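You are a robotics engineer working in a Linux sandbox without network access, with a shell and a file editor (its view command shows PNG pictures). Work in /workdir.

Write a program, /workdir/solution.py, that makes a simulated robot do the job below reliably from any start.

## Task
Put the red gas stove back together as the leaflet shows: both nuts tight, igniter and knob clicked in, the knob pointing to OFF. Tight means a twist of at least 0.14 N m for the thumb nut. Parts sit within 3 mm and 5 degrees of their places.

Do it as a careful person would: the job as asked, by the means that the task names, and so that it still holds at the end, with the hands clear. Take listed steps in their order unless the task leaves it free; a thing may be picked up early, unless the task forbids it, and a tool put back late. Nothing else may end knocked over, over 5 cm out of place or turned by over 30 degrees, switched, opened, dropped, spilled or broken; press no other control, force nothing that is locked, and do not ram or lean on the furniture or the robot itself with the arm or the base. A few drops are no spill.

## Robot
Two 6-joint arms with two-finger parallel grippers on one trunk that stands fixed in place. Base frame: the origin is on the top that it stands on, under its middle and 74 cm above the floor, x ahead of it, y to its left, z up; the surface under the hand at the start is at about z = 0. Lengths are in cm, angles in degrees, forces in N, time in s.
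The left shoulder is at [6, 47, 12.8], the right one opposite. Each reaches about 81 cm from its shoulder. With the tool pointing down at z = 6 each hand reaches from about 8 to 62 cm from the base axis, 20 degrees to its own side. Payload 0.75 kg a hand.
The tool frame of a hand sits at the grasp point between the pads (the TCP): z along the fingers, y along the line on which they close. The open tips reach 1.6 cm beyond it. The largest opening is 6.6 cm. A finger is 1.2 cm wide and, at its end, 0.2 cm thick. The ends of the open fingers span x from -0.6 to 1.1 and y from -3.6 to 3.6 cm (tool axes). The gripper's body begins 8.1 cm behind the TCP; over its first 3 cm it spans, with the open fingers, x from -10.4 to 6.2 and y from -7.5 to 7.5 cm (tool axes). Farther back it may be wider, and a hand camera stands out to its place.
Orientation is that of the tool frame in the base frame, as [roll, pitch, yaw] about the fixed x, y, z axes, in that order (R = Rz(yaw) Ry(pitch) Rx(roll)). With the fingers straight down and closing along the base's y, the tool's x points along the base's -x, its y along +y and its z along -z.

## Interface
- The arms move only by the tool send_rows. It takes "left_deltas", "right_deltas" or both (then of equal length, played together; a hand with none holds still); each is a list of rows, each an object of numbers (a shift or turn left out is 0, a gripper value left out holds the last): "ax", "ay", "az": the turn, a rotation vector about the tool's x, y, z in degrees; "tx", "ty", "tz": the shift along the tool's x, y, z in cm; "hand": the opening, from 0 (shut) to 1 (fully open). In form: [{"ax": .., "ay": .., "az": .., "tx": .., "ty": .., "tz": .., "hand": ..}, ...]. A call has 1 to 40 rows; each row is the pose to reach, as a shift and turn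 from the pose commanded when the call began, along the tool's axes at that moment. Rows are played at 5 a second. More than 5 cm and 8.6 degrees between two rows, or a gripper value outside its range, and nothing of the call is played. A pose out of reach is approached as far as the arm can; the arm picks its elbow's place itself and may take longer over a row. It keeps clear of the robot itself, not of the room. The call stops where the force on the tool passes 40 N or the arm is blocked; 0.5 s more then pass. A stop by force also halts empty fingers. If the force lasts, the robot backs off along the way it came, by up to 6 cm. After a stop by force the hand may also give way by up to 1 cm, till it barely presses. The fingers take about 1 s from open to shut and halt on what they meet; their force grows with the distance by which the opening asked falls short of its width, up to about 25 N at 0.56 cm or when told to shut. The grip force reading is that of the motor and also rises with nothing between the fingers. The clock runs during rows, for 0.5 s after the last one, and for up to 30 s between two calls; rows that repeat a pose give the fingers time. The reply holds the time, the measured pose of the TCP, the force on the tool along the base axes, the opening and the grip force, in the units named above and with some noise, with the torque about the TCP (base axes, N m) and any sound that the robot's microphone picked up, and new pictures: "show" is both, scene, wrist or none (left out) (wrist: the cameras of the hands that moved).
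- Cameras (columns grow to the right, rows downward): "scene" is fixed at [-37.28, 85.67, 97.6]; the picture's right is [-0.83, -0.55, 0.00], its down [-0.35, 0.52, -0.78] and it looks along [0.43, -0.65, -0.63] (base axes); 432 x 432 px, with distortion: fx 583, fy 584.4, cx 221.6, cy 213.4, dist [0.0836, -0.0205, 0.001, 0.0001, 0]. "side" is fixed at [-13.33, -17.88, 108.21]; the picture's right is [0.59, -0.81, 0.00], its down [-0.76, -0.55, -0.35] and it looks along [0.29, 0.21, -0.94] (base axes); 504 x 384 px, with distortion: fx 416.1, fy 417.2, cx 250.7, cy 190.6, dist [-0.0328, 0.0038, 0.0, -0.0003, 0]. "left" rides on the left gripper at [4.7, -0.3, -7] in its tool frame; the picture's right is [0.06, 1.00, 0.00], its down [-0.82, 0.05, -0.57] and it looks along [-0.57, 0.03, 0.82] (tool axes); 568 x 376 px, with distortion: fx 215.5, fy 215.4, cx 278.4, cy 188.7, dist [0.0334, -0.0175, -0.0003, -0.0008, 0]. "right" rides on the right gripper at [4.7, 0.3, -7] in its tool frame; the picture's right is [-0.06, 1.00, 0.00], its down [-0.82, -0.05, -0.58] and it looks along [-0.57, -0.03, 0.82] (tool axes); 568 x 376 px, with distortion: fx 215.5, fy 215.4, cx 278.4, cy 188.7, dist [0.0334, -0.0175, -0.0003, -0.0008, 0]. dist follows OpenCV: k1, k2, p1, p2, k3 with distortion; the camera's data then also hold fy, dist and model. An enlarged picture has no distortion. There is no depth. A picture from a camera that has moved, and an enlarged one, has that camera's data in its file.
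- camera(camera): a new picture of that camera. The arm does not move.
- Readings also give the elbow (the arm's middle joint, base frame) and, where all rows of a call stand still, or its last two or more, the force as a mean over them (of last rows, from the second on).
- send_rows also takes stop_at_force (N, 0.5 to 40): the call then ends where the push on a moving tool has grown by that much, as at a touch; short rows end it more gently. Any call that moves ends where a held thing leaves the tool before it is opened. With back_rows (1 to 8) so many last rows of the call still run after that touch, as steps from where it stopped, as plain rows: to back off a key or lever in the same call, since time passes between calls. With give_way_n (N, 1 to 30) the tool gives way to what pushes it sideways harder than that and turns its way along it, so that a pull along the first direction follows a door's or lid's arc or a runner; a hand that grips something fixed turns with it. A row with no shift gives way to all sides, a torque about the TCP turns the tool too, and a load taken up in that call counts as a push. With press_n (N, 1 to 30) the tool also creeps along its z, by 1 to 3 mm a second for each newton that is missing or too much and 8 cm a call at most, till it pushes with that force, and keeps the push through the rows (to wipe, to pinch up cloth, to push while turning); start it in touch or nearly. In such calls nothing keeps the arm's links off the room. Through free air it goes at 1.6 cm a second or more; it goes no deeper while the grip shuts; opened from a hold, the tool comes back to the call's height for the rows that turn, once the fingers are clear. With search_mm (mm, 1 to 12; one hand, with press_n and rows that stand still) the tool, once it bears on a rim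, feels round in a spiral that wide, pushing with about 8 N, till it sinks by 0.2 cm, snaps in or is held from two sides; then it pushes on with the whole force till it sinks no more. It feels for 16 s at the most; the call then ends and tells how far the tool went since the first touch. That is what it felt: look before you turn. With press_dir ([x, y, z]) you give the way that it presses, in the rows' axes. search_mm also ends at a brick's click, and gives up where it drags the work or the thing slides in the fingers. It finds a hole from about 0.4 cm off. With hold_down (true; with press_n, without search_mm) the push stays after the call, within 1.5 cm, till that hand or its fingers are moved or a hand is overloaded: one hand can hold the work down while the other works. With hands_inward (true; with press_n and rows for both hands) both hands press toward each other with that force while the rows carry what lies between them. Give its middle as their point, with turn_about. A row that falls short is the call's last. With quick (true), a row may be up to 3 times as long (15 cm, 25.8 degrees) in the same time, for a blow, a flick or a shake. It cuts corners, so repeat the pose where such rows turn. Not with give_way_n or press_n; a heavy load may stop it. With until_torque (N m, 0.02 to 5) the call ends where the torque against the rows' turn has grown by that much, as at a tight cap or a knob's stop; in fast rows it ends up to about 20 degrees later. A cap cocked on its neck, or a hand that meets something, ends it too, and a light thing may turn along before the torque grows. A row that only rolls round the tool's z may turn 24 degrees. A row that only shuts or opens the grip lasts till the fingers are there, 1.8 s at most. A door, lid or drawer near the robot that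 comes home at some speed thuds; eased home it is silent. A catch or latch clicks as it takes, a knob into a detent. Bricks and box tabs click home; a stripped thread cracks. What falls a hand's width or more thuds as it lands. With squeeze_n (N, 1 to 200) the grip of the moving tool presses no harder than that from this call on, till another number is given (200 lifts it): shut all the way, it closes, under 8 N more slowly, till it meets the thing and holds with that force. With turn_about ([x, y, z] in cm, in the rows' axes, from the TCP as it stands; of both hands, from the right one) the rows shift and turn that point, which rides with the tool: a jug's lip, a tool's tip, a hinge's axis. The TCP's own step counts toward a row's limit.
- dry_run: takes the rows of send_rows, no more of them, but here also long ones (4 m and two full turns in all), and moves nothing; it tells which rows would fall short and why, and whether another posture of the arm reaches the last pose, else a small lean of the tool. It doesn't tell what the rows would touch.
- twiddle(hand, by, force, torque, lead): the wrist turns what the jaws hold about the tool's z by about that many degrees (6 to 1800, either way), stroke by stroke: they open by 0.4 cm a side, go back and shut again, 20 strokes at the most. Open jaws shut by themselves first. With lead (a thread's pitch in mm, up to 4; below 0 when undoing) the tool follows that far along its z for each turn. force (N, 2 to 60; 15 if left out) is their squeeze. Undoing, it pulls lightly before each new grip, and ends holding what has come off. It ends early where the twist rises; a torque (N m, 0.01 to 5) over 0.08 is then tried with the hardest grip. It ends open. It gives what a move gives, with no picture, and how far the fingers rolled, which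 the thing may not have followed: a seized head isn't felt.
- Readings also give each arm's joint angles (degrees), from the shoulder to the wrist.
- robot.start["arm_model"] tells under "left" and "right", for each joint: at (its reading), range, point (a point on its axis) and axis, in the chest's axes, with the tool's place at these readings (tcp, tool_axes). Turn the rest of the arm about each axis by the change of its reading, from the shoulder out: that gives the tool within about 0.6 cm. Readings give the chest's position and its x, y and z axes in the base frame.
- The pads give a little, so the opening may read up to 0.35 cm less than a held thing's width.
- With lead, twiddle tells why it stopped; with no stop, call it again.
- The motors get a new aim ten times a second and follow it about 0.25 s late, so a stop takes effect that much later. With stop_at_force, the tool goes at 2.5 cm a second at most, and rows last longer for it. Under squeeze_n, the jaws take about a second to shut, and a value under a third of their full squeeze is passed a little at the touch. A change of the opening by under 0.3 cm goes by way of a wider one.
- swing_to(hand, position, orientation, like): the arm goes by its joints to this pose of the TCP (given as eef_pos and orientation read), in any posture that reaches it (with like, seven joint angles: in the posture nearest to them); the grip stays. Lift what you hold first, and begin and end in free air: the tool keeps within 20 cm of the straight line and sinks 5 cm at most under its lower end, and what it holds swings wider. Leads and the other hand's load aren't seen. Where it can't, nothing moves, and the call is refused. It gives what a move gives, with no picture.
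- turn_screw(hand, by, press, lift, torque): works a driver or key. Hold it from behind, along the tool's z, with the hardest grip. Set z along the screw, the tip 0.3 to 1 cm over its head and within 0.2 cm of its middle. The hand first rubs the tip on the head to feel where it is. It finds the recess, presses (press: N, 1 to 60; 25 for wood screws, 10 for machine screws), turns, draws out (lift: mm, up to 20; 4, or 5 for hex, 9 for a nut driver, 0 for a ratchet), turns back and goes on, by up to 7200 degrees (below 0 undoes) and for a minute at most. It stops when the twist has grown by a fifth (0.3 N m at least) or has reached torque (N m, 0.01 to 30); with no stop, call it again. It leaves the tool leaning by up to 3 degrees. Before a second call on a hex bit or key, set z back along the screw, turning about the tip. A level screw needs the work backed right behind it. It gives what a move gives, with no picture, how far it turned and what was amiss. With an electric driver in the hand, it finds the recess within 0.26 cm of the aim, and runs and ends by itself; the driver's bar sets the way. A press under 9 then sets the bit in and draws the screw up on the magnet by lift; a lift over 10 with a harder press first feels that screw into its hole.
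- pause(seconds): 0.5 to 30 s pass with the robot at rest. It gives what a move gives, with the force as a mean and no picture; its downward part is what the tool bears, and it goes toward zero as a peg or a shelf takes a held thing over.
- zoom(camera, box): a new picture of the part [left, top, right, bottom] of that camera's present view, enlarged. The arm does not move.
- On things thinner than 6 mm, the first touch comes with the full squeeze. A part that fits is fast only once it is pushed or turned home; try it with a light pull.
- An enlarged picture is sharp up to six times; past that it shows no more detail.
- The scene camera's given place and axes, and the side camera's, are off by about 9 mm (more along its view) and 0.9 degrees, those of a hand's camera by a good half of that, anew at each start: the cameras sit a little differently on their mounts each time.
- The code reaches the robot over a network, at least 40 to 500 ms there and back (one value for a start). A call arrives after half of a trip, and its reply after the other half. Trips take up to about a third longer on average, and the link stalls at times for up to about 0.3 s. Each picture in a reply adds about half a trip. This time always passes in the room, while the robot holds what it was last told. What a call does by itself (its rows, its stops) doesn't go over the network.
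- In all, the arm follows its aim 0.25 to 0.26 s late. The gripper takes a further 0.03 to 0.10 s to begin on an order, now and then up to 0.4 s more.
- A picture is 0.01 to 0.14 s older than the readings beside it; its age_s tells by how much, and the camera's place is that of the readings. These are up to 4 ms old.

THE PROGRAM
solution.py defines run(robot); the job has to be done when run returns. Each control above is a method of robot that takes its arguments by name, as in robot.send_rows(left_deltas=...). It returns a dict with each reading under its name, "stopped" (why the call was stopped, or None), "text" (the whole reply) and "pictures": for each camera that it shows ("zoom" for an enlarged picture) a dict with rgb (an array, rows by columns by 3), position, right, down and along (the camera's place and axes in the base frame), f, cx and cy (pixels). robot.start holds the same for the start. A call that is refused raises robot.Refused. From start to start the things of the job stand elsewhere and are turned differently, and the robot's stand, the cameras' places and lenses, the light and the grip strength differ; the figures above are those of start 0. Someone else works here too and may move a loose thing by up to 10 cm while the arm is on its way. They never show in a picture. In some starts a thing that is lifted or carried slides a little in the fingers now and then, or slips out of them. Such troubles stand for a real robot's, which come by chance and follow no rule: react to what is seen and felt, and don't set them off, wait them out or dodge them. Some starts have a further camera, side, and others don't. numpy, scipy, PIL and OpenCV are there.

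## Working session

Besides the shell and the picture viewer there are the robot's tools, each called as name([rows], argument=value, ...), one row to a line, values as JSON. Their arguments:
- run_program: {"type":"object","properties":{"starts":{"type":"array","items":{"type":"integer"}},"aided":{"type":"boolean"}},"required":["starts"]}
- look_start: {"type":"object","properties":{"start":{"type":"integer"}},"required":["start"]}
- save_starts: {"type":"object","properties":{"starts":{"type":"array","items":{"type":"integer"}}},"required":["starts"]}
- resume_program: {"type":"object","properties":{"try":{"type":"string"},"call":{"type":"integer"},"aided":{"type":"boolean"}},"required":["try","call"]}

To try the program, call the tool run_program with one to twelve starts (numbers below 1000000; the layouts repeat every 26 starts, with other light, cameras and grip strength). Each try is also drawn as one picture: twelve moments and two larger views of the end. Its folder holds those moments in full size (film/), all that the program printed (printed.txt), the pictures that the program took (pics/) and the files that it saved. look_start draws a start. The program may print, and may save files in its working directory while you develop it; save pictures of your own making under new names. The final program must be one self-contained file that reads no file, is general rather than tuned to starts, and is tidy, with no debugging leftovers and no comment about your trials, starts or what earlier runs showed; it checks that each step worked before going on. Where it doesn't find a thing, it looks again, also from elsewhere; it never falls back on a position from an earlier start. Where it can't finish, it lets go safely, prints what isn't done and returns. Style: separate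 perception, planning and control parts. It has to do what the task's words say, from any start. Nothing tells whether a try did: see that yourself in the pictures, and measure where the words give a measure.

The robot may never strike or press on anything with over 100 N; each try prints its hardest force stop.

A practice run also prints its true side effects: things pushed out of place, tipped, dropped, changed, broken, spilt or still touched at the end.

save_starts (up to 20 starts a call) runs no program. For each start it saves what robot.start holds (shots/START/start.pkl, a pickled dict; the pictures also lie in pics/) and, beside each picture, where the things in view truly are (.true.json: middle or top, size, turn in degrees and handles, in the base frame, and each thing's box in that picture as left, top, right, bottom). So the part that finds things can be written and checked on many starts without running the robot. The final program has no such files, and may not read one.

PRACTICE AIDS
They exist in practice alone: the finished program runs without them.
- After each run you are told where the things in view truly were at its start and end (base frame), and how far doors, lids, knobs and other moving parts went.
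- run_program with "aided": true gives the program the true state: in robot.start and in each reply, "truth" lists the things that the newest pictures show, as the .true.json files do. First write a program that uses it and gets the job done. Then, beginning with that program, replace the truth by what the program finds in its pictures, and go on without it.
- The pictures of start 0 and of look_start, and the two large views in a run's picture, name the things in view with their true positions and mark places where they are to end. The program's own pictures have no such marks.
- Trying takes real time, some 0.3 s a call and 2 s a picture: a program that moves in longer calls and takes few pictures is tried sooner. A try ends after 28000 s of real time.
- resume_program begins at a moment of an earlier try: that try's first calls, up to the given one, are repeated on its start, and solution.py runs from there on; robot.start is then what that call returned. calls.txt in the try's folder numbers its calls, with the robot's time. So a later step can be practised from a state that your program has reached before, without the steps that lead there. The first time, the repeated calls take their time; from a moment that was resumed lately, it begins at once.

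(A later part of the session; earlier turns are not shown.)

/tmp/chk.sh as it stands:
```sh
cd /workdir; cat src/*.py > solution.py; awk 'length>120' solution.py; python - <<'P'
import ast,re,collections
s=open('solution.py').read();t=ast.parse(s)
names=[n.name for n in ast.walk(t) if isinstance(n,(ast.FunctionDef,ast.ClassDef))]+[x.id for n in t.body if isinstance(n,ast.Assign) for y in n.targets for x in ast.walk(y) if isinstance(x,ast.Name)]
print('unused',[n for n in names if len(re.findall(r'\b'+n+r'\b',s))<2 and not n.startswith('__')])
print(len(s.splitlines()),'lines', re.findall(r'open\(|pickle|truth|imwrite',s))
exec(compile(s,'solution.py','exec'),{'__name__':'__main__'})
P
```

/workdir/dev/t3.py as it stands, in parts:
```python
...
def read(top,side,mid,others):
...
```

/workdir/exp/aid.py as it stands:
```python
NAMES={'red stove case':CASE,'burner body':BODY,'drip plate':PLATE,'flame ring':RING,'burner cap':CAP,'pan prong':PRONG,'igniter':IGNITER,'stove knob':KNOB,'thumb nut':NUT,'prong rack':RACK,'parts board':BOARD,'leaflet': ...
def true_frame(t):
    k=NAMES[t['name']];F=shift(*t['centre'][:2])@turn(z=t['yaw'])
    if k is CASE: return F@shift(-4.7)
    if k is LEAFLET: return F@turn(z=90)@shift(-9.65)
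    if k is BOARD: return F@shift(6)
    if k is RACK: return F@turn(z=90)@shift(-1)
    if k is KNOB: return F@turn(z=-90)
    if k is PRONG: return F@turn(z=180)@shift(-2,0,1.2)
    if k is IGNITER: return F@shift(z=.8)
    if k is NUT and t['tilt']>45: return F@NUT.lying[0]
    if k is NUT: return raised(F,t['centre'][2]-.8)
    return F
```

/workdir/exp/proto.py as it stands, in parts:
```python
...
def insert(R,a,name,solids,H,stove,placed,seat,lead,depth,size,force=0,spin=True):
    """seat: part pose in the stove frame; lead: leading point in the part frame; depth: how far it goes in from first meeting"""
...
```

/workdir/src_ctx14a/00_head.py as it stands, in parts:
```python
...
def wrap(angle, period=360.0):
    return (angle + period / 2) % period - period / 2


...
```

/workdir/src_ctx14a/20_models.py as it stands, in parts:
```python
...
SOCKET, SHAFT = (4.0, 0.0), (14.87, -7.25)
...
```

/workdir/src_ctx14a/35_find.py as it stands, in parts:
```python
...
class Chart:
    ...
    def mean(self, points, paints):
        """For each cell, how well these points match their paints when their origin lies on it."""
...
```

```bash
cd /workdir; cp solution.py good_034.py; cp -r src src_ctx14b; ls runs/034_start275 runs/034_start275/film; ls runs/034_start275/pics/*.png | wc -l; ls runs/034_start275/pics | tail -4; head -3 runs/034_start266/calls.txt | cut -c1-200; for s in 266 275 267; do echo == $s; grep -n -i "heard\|left the tool\|snap\|pop\|thud" runs/034_start$s/calls.txt | cut -c1-200; done; cat dev/pp.py
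```

```text
runs/034_start275:
calls.txt
film
film.png
pics
printed.txt
solution.py

runs/034_start275/film:
00_0s.png
01_41s.png
02_70s.png
03_131s.png
04_221s.png
05_319s.png
06_395s.png
07_551s.png
08_757s.png
09_984s.png
10_1095s.png
11_1232s.png
196
562_left.json
562_left.png
566_right.json
566_right.png
1 1.4 s swing_to
2 2.9 s swing_to
3 6.5 s send_rows
== 266
== 275
== 267
from u import *
d=rundir(sys.argv[1]);ims=[];lab=[]
for n in sys.argv[2:]:
    f=glob.glob(d+'/pics/%03d_*.png'%int(n))[0];ims.append(cv2.resize(cv2.imread(f)[:,:,::-1],(426,282),interpolation=cv2.INTER_AREA));lab.append(n)
mont(ims,4,labels=lab)
```

View /workdir/runs/034_start275/film.png

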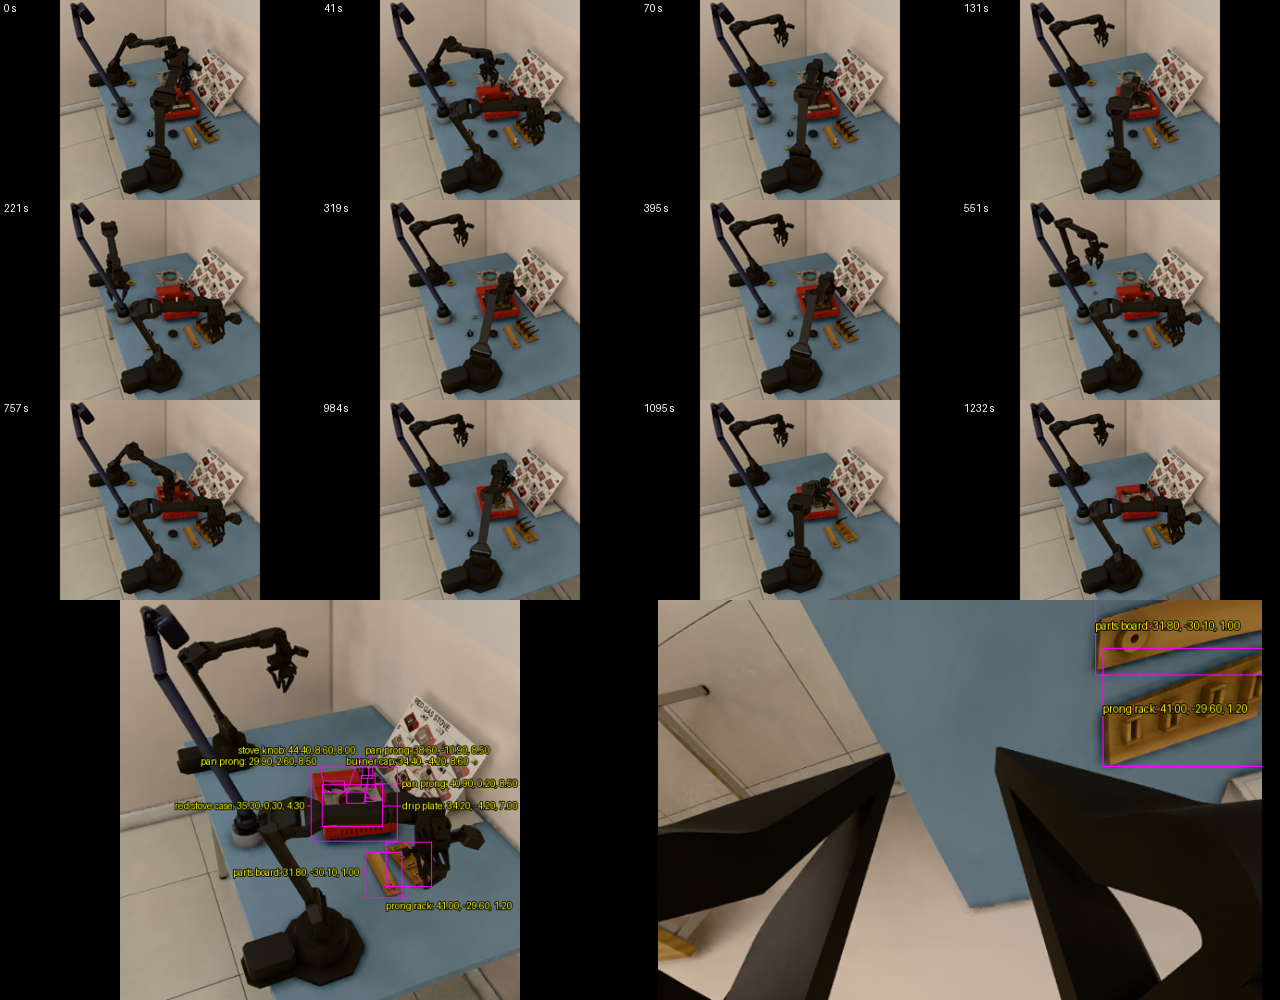

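```bash
cd /workdir; for s in 275 267 266; do echo $s; ls runs/034_start$s/pics/*.png | xargs -n1 basename | sed 's/.png//;s/_left/L/;s/_right/R/;s/_zoom/z/' | tr '\n' ' '; echo; done
```

```text
275
000L 000R 000_scene 000_side 003L 005L 006L 007L 009R 010R 011R 013R 016L 018L 020L 022L 026R 027R 029R 031R 035L 037L 038L 040L 044R 045R 047R 048R 050R 055z 059R 060z 061R 062z 073R 077L 078L 079L 080L 085z 088L 090z 091L 092z 104L 105z 106L 107z 111R 112z 113R 115z 116R 120z 123R 125z 126R 127z 136R 137z 147R 148z 162R 163z 172R 173z 182R 183z 194R 195z 208R 209z 216R 217z 222R 223z 224R 226z 227R 228z 229R 230z 233L 239z 242L 245L 246L 247L 249L 250z 251L 252z 253L 255z 258L 259z 260L 261z 267L 268z 278L 279z 289L 290z 303L 304z 314L 315z 326L 327z 340L 341z 356L 357z 365L 367z 368L 369z 370L 372L 375L 376L 390L 391L 392z 393L 398z 401L 403z 404L 405z 413L 414z 415L 416z 419R 421z 425R 426z 427R 428z 437R 438z 439R 440z 441R 449R 452R 455R 456R 466R 468z 469R 470z 471R 473z 476R 477z 478R 479z 486R 488z 489R 490z 491R 494z 497R 498z 499R 500z 506R 507z 508R 509z 511R 513z 516R 517z 518R 519z 525R 526z 527R 528z 529R 532L 536z 539L 540z 541L 542z 552L 553z 559L 562L 566R 
267
000L 000R 000_scene 000_side 003L 005L 006L 007L 009R 010R 011R 013R 016L 018L 020L 022L 026R 027R 029R 031R 035L 037L 038L 040L 044R 045R 047R 048R 050R 055z 059R 060z 061R 062z 072R 073R 079R 082R 084R 088R 089z 091R 092z 093R 095z 096R 097z 098R 101z 104R 105z 106R 108z 111R 112z 121R 122z 132R 133z 142R 143z 154R 156z 165R 167z 176R 177z 187R 188z 194R 195z 196R 197z 198R 199z 200R 202z 203R 206z 209R 210z 211R 212z 218R 219z 227R 228z 239R 240z 249R 250z 259R 260z 270R 271z 282R 283z 293R 294z 302R 303z 304R 305z 308L 313L 317L 318L 326L 327L 328z 329L 332z 335L 336z 337L 338z 345L 346z 347L 349z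 352R 354z 357R 358z 359R 360z 368R 369z 370R 371z 372R 374R 377R 378R 387R 388z 389R 390z 391R 394z 397R 398z 399R 400z 408R 409z 410R 411z 412R 419z 422R 423z 424R 426z 431R 432z 433R 434z 435R 439z 442R 443z 444R 445z 454R 455z 456R 457z 458R 459R 462z 465R 467z 468R 469z 477R 480L 486z 489L 491z 492L 493z 499L 501L 505R 
266
000L 000R 000_scene 000_side 003L 005L 006L 008L 009R 011R 012R 014R 017L 019L 020L 022L 026R 028R 029R 031R 035L 037L 038L 040L 044R 045R 047R 048R 050R 053z 056R 058z 059R 060z 068R 072L 073L 074L 076L 079L 083L 086L 087L 088L 090L 093L 096L 098L 103L 105z 106L 107z 111R 112z 113R 114z 115R 118z 121R 122z 123R 124z 131R 132z 145R 146z 155R 156z 171R 172z 184R 185z 196R 197z 208R 209z 217R 218z 228R 229z 230R 231z 232R 234z 235R 236z 237R 239z 242R 243z 244R 245z 250R 251z 259R 260z 269R 270z 280R 281z 289R 290z 300R 301z 309R 310z 321R 322z 329R 330z 331R 333z 336L 340L 343L 344L 350L 351L 352z 355R 359z 362R 364z 365R 366z 372R 373z 374R 375z 376R 379z 383R 384z 385R 386z 392R 393z 394R 395z 396R 402z 405R 406z 407R 408z 414R 415z 416R 417z 418R 420R 424R 425R 434R 435z 436R 437z 438R 442z 446R 447z 448R 449z 453R 454z 455R 456z 457R 462z 465R 466z 467R 469z 477R 478z 484R 485z 493R 494z 503R 504z 512R 513z 524R 525z 534R 535z 544R 545z 553R 554z 555R 556z 564R 565z 575R 576z 589R 590z 601R 602z 614R 615z 624R 625z 635R 636z 637R 638z 639R 640R 641R 642R 643R 646z 649R 650z 651R 652z 663R 664z 665R 666z 667R 669z 672R 673z 674R 675z 682R 683z 684R 685z 686R 688z 691R 692z 693R 694z 702R 705L 707z 710L 712z 713L 714z 719L 720L 727z 732z 735L 736z 737L 738z 742L 743L 746z 749L 750z 751L 752z 763L 765L 769R 
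```

```bash
cd /workdir/dev; python pp.py 034_start275 233 239 242 245 246 249 250 253 368 404 449 455 525 527 529 559; cp ../view/a.png ../view/b.png; python pp.py 034_start266 72 73 74 76 79 83 86 90 713 719 720 737 742 743 751 763
```

```text
(no output)
```

View /workdir/view/b.png

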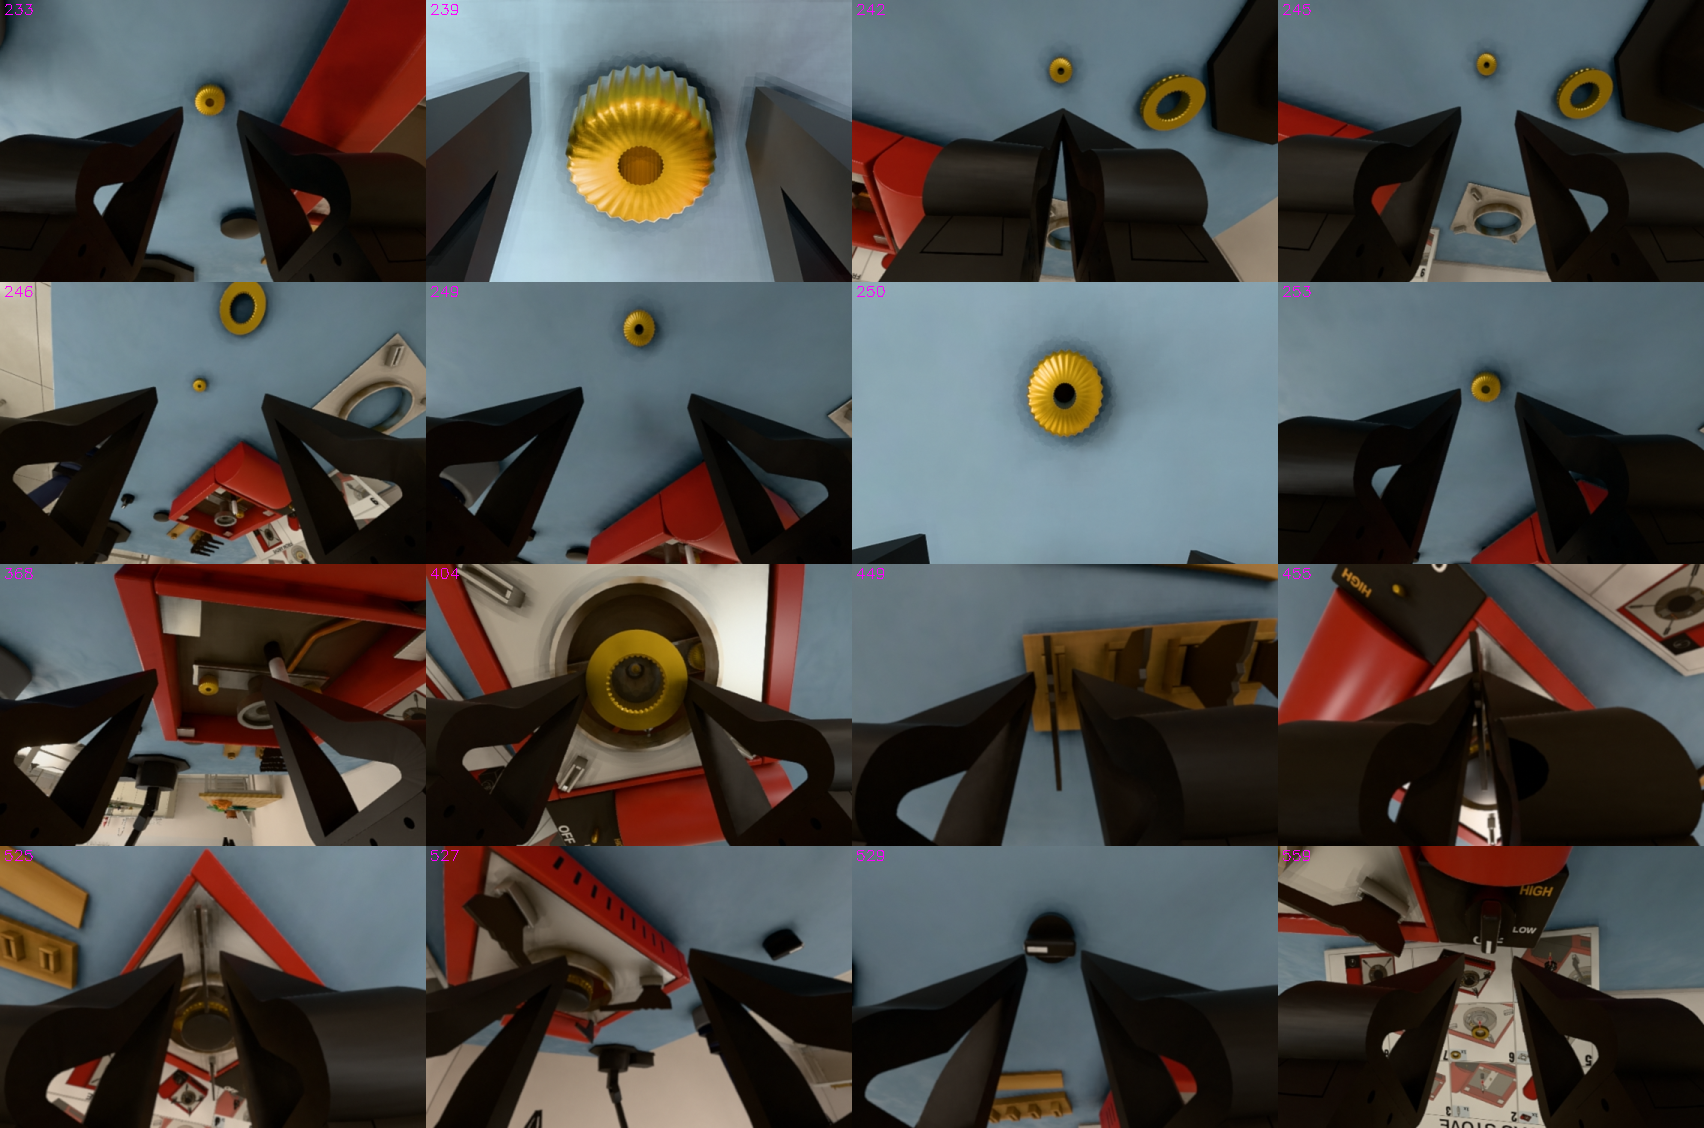

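View /workdir/view/a.png

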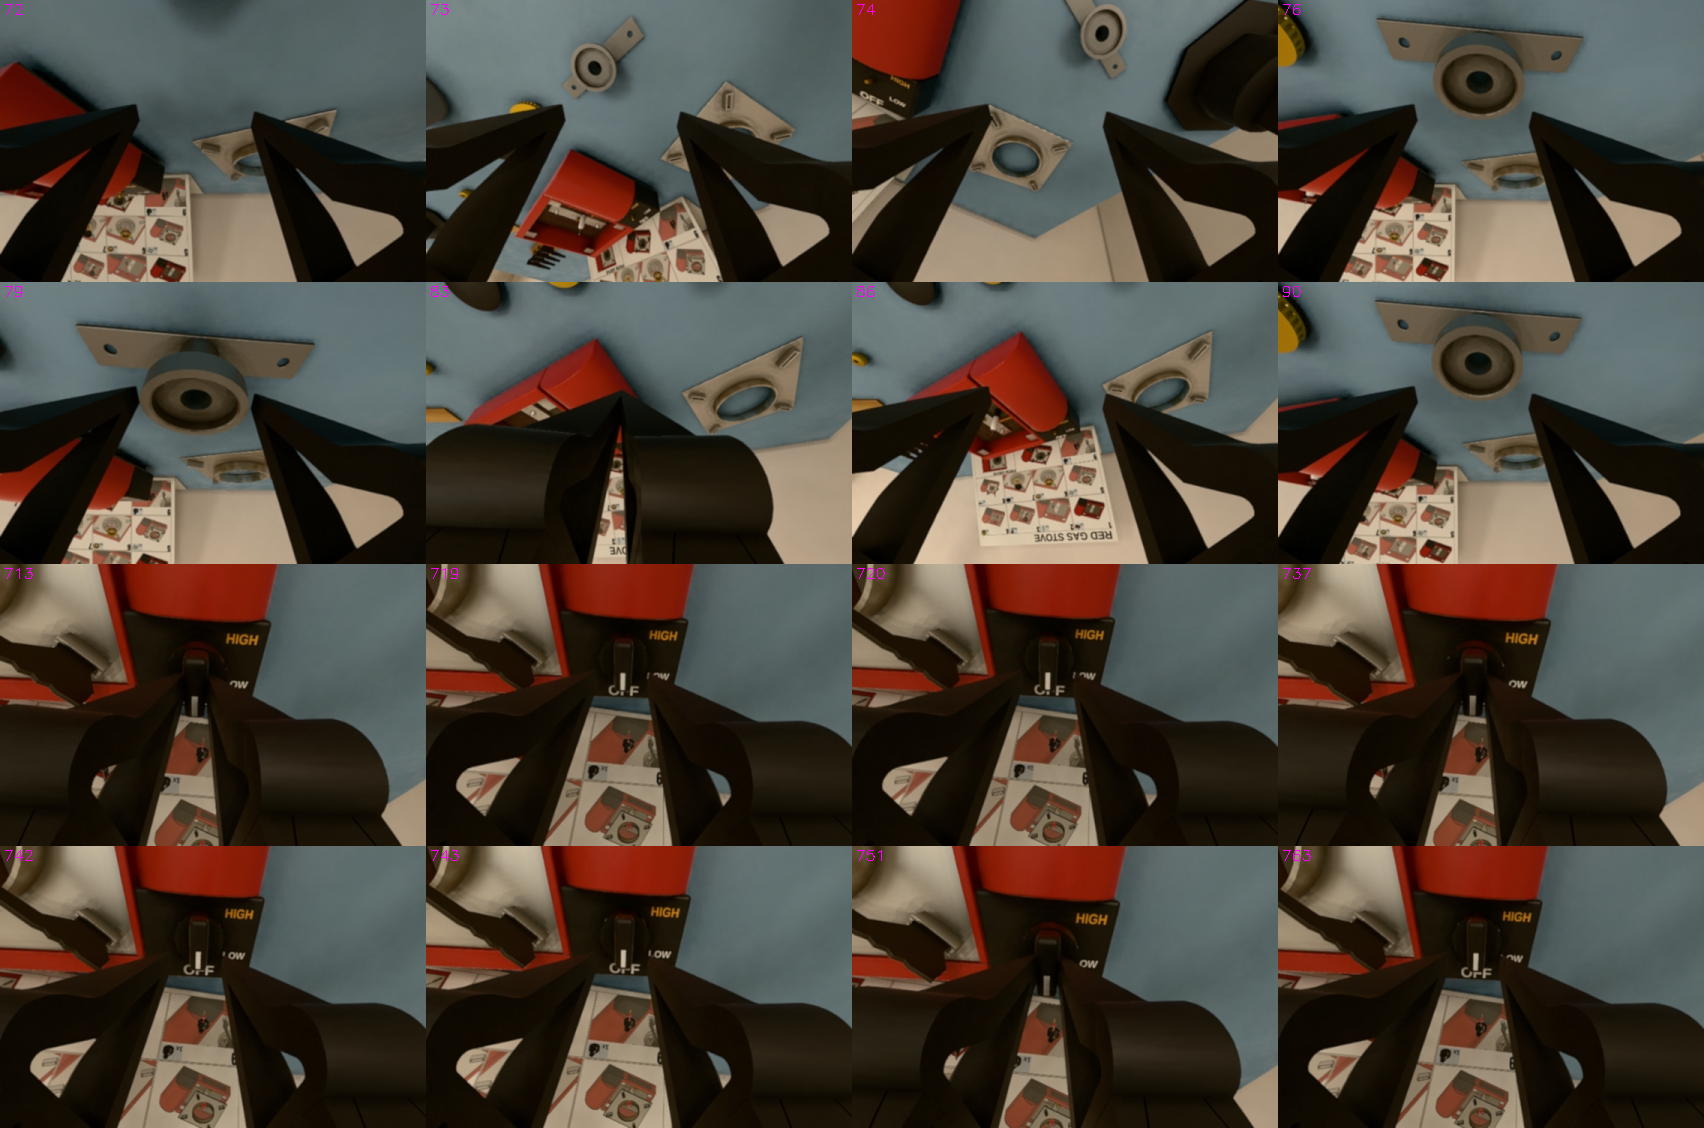

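```bash
cd /workdir/dev; python pp.py 034_start267 72 96 196 304; cat > /tmp/ms.py <<'E'
import sys;sys.path.insert(0,'/workdir/dev')
from lib import *
# stove(x,y,yaw) body plate ring cap prongs igniter knob nuts
D={266:[(37.3,-3.3,97),(37.9,-7.9,97),(37.9,-7.8,-83),(37.9,-7.9),(37.9,-7.9),[(33.1,-14.1,-127),(31.6,-2.9,142),(44.3,-12.7,-38),(42.8,-1.5,52)],(37.3,-4.0),(43.1,7.6,98),[(32.1,-8.7),(43.6,-7.2)]],
267:[(29.6,-2.6,89),(29.5,-7.3,89),(29.5,-7.2,179),(29.5,-7.3),(29.4,-7.2),[(23.7,-12.7,-136),(35.0,-12.9,-46),(23.9,-1.3,134),(35.3,-1.6,44)],None,(37.0,7.4,89),[(23.7,-7.2),(35.3,-7.4)]],
270:[(21.9,7.7,178),(26.6,7.4,178),(26.6,7.5,-93),(26.6,7.4),(26.6,7.4),[(20.7,2.1,-138),(32.0,1.5,-48),(21.2,13.4,132),(32.5,12.9,42)],(22.6,7.6),(12.1,15.2,178),[(26.8,13.3),(26.4,1.7)]],
273:[(32.7,5.4,-92),(32.9,10.2,-92),(32.8,10.0,-2),(32.9,10.1),(32.9,10.1),[(26.9,4.5,-137),(38.2,4.2,-47),(27.3,15.8,133),(38.6,15.5,43)],(32.8,6.1),(25.2,-4.4,-92),[(38.7,9.9),(27.1,10.3)]],
274:[(29.7,-5.4,1),(25.0,-5.5,-179),(25.0,-5.5,-89),(25.0,-5.4),(25.0,-5.5),[(19.4,-11.2,-134),(30.7,-11.1,-44),(19.2,0.0,136),(30.6,0.2,46)],(29.0,-5.4),(39.9,-12.4,1),[(24.9,0.4),(25.1,-11.2)]],
275:[(35.3,0.3,78),(34.4,-4.3,-103),(34.2,-4.2,-12),(34.4,-4.3),(34.4,-4.2),[(38.6,-10.9,-57),(29.9,2.6,123),(40.9,0.2,33)],None,(44.4,8.6,78),[(40.0,-5.6),(28.6,-3.1)]],
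276:[(35.3,11.3,-87),(35.0,16.0,93),(35.0,16.1,-87),(35.1,16.0),(35.1,16.0),[(29.6,10.2,-132),(40.8,10.8,-42),(29.0,21.5,138),(40.3,22.1,48)],(35.3,12.0),(28.7,0.8,-87),[(29.3,15.7),(40.9,16.3)]],
277:[(37.0,0.1,-102),(38.0,4.6,-103),(37.9,4.6,-102),(38.0,4.6),(38.0,4.5),[(31.1,0.2,-148),(42.2,-2.2,-57),(33.5,11.3,122),(44.7,8.8,33)],(37.2,0.8),(27.8,-8.2,-102),[(32.4,5.9),(43.7,3.4)]],
278:[(30.3,-1.4,-93),(30.6,3.2,-93),(30.7,3.4,-93),(30.6,3.3),(30.6,3.3),[(24.8,-2.0,-138),(36.1,-2.5,-48),(25.3,9.4,132),(36.6,8.8,42)],(30.4,-0.7),(22.6,-11.1,-93),[(36.4,3.0),(24.8,3.6)]],
279:[(25.9,5.3,0),(21.1,5.3,-180),(21.2,5.2,-90),(21.0,5.3),(21.1,5.3),[(15.6,-0.5,-135),(26.8,-0.5,-45),(15.5,10.8,135),(26.8,10.9,44)],(25.2,5.3),(35.9,-2.0,0),[(21.2,11.1),(21.1,-0.5)]],
280:[(35.6,-7.4,-100),(36.3,-2.8,80),(36.5,-2.7,-100),(36.3,-2.8),(36.4,-2.7),[(29.9,-7.2,-144),(41.1,-9.2,-55),(31.9,3.9,126),(43.0,2.0,35)],(35.7,-6.7),(26.7,-16.1,-99),[(30.6,-1.8),(42.1,-3.8)]],
465:[(37.0,11.6,-93),(37.3,16.2,88),(37.4,16.4,-3),(37.4,16.2),(37.5,16.3),[(31.5,11.1,-137),(42.8,10.5,-47),(32.0,22.3,132),(43.3,21.8,43)],(37.1,12.3),(29.4,1.8,-93),[(43.0,16.0),(31.5,16.5)]]}
c=lambda p:complex(p[0],p[1])
for s,(st,b,p,r,cp,pr,ig,k,n) in D.items():
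    u=np.exp(1j*np.radians(st[2]));o=c(st)-4.7*u
    M=[4.7,c(SHAFT)]+[5.8j*np.sign(((c(x)-o)/u).imag) for x in n]+[4.0]*bool(ig);W=[c(st),c(k)]+[c(x) for x in n]+([c(ig)] if ig else [])
    M,W=np.array(M),np.array(W);u=((W-W.mean())*(M-M.mean()).conj()).sum();u/=abs(u);o=W.mean()-u*M.mean();L=lambda x:(c(x)-o)/u;y=np.degrees(np.angle(u))
    P=[L(x)-8*np.exp(1j*np.radians(round((x[2]-y-45)/90)*90+45)) for x in pr]
    print(s,'mm: body %.1f plate %.1f ring %.1f cap %.1f'%tuple(10*abs(L(x)) for x in (b,p,r,cp)),'prongs/stove',np.round(10*np.abs(P),1),'/plate',np.round(10*np.abs(np.array(P)-L(p)),1),'deg: knob %.1f plate %.1f'%(wrap(k[2]-y),wrap(p[2]-y,90)),'plate',np.round(10*L(p),1))
E
python /tmp/ms.py
```

```text
266 mm: body 1.0 plate 1.9 ring 1.0 cap 1.0 prongs/stove [2.6 2.1 2.1 1.6] /plate [0.9 0.4 0.7 0.4] deg: knob 0.7 plate -0.3 plate (1.7-0.8j)
267 mm: body 0.1 plate 1.1 ring 0.1 cap 1.5 prongs/stove [1.7 1.8 2.6 1.6] /plate [0.7 0.8 1.5 0.6] deg: knob 0.0 plate 0.0 plate (1.1+0j)
270 mm: body 0.9 plate 0.2 ring 0.9 cap 0.9 prongs/stove [1.  1.5 0.7 0.5] /plate [0.7 1.6 0.7 0.7] deg: knob 0.0 plate -1.0 plate (0.2-0.1j)
273 mm: body 0.8 plate 1.7 ring 0.2 cap 0.2 prongs/stove [2.3 1.8 2.3 1.8] /plate [0.7 0.8 0.7 0.7] deg: knob 0.0 plate 0.0 plate (1.2-1.1j)
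274 mm: body 0.8 plate 0.8 ring 0.3 cap 0.8 prongs/stove [0.4 1.1 1.6 1.3] /plate [0.5 0.5 0.9 0.5] deg: knob 0.1 plate 0.1 plate (0.1-0.8j)
275 mm: body 1.3 plate 1.7 ring 1.3 cap 2.0 prongs/stove [1.7 2.4 2.3] /plate [0.6 0.9 0.6] deg: knob 0.1 plate 0.1 plate (1.3+1.1j)
276 mm: body 0.9 plate 1.3 ring 0.1 cap 0.1 prongs/stove [2.1 2.8 2.1 2. ] /plate [0.8 1.6 0.7 0.6] deg: knob -0.1 plate -0.1 plate (-1-0.9j)
277 mm: body 1.0 plate 1.8 ring 1.0 cap 2.0 prongs/stove [2.8 2.  3.  2.1] /plate [1.2 0.5 1.2 1.1] deg: knob 0.5 plate 0.5 plate (1.2-1.4j)
278 mm: body 1.1 plate 1.4 ring 0.1 cap 0.1 prongs/stove [1.6 2.1 1.5 1.5] /plate [0.7 0.7 0.7 0.7] deg: knob 0.1 plate 0.1 plate (-1+1j)
279 mm: body 0.6 plate 1.3 ring 1.6 cap 0.6 prongs/stove [2.5 1.3 2.3 0.7] /plate [1.3 0.1 1.3 1.3] deg: knob 0.4 plate 0.4 plate (0.4-1.3j)
280 mm: body 0.9 plate 1.4 ring 0.9 cap 0.7 prongs/stove [1.8 1.7 1.6 1.9] /plate [1.1 0.5 0.5 1.2] deg: knob 0.9 plate -0.1 plate (-0.9+1j)
465 mm: body 1.0 plate 1.8 ring 1.7 cap 2.5 prongs/stove [2.6 1.8 1.9 1.8] /plate [1. 0. 0. 0.] deg: knob -0.5 plate -0.5 plate (-1.2+1.4j)
```

View /workdir/view/a.png

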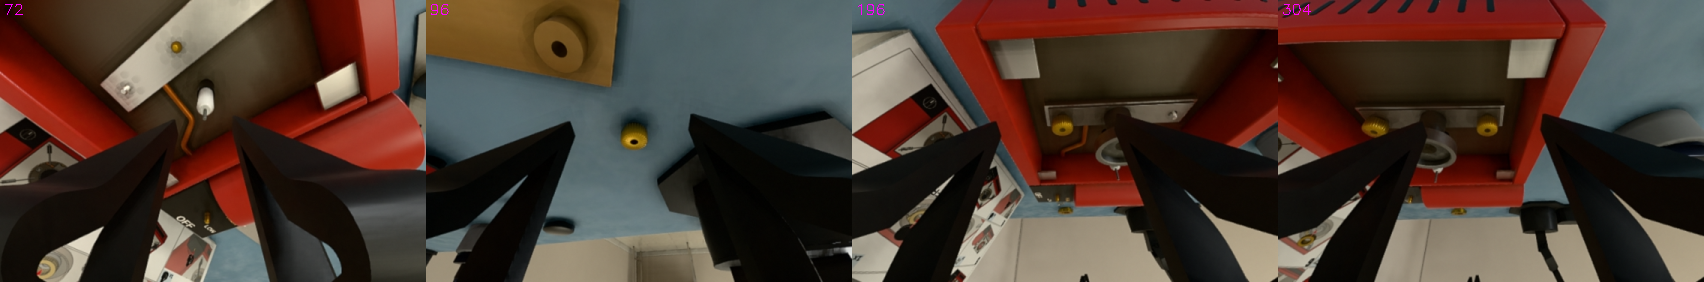

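```bash
cd /workdir && cmp solution.py good_034.py && echo same_as_last_run; bash /tmp/chk.sh; python3 -c "import ast;ast.parse(open('solution.py').read());print('parses')"; grep -nE "open\(|imwrite|np\.save|pickle|truth|\.true" solution.py | head
```

```text
same_as_last_run
unused []
2439 lines []
parses
```

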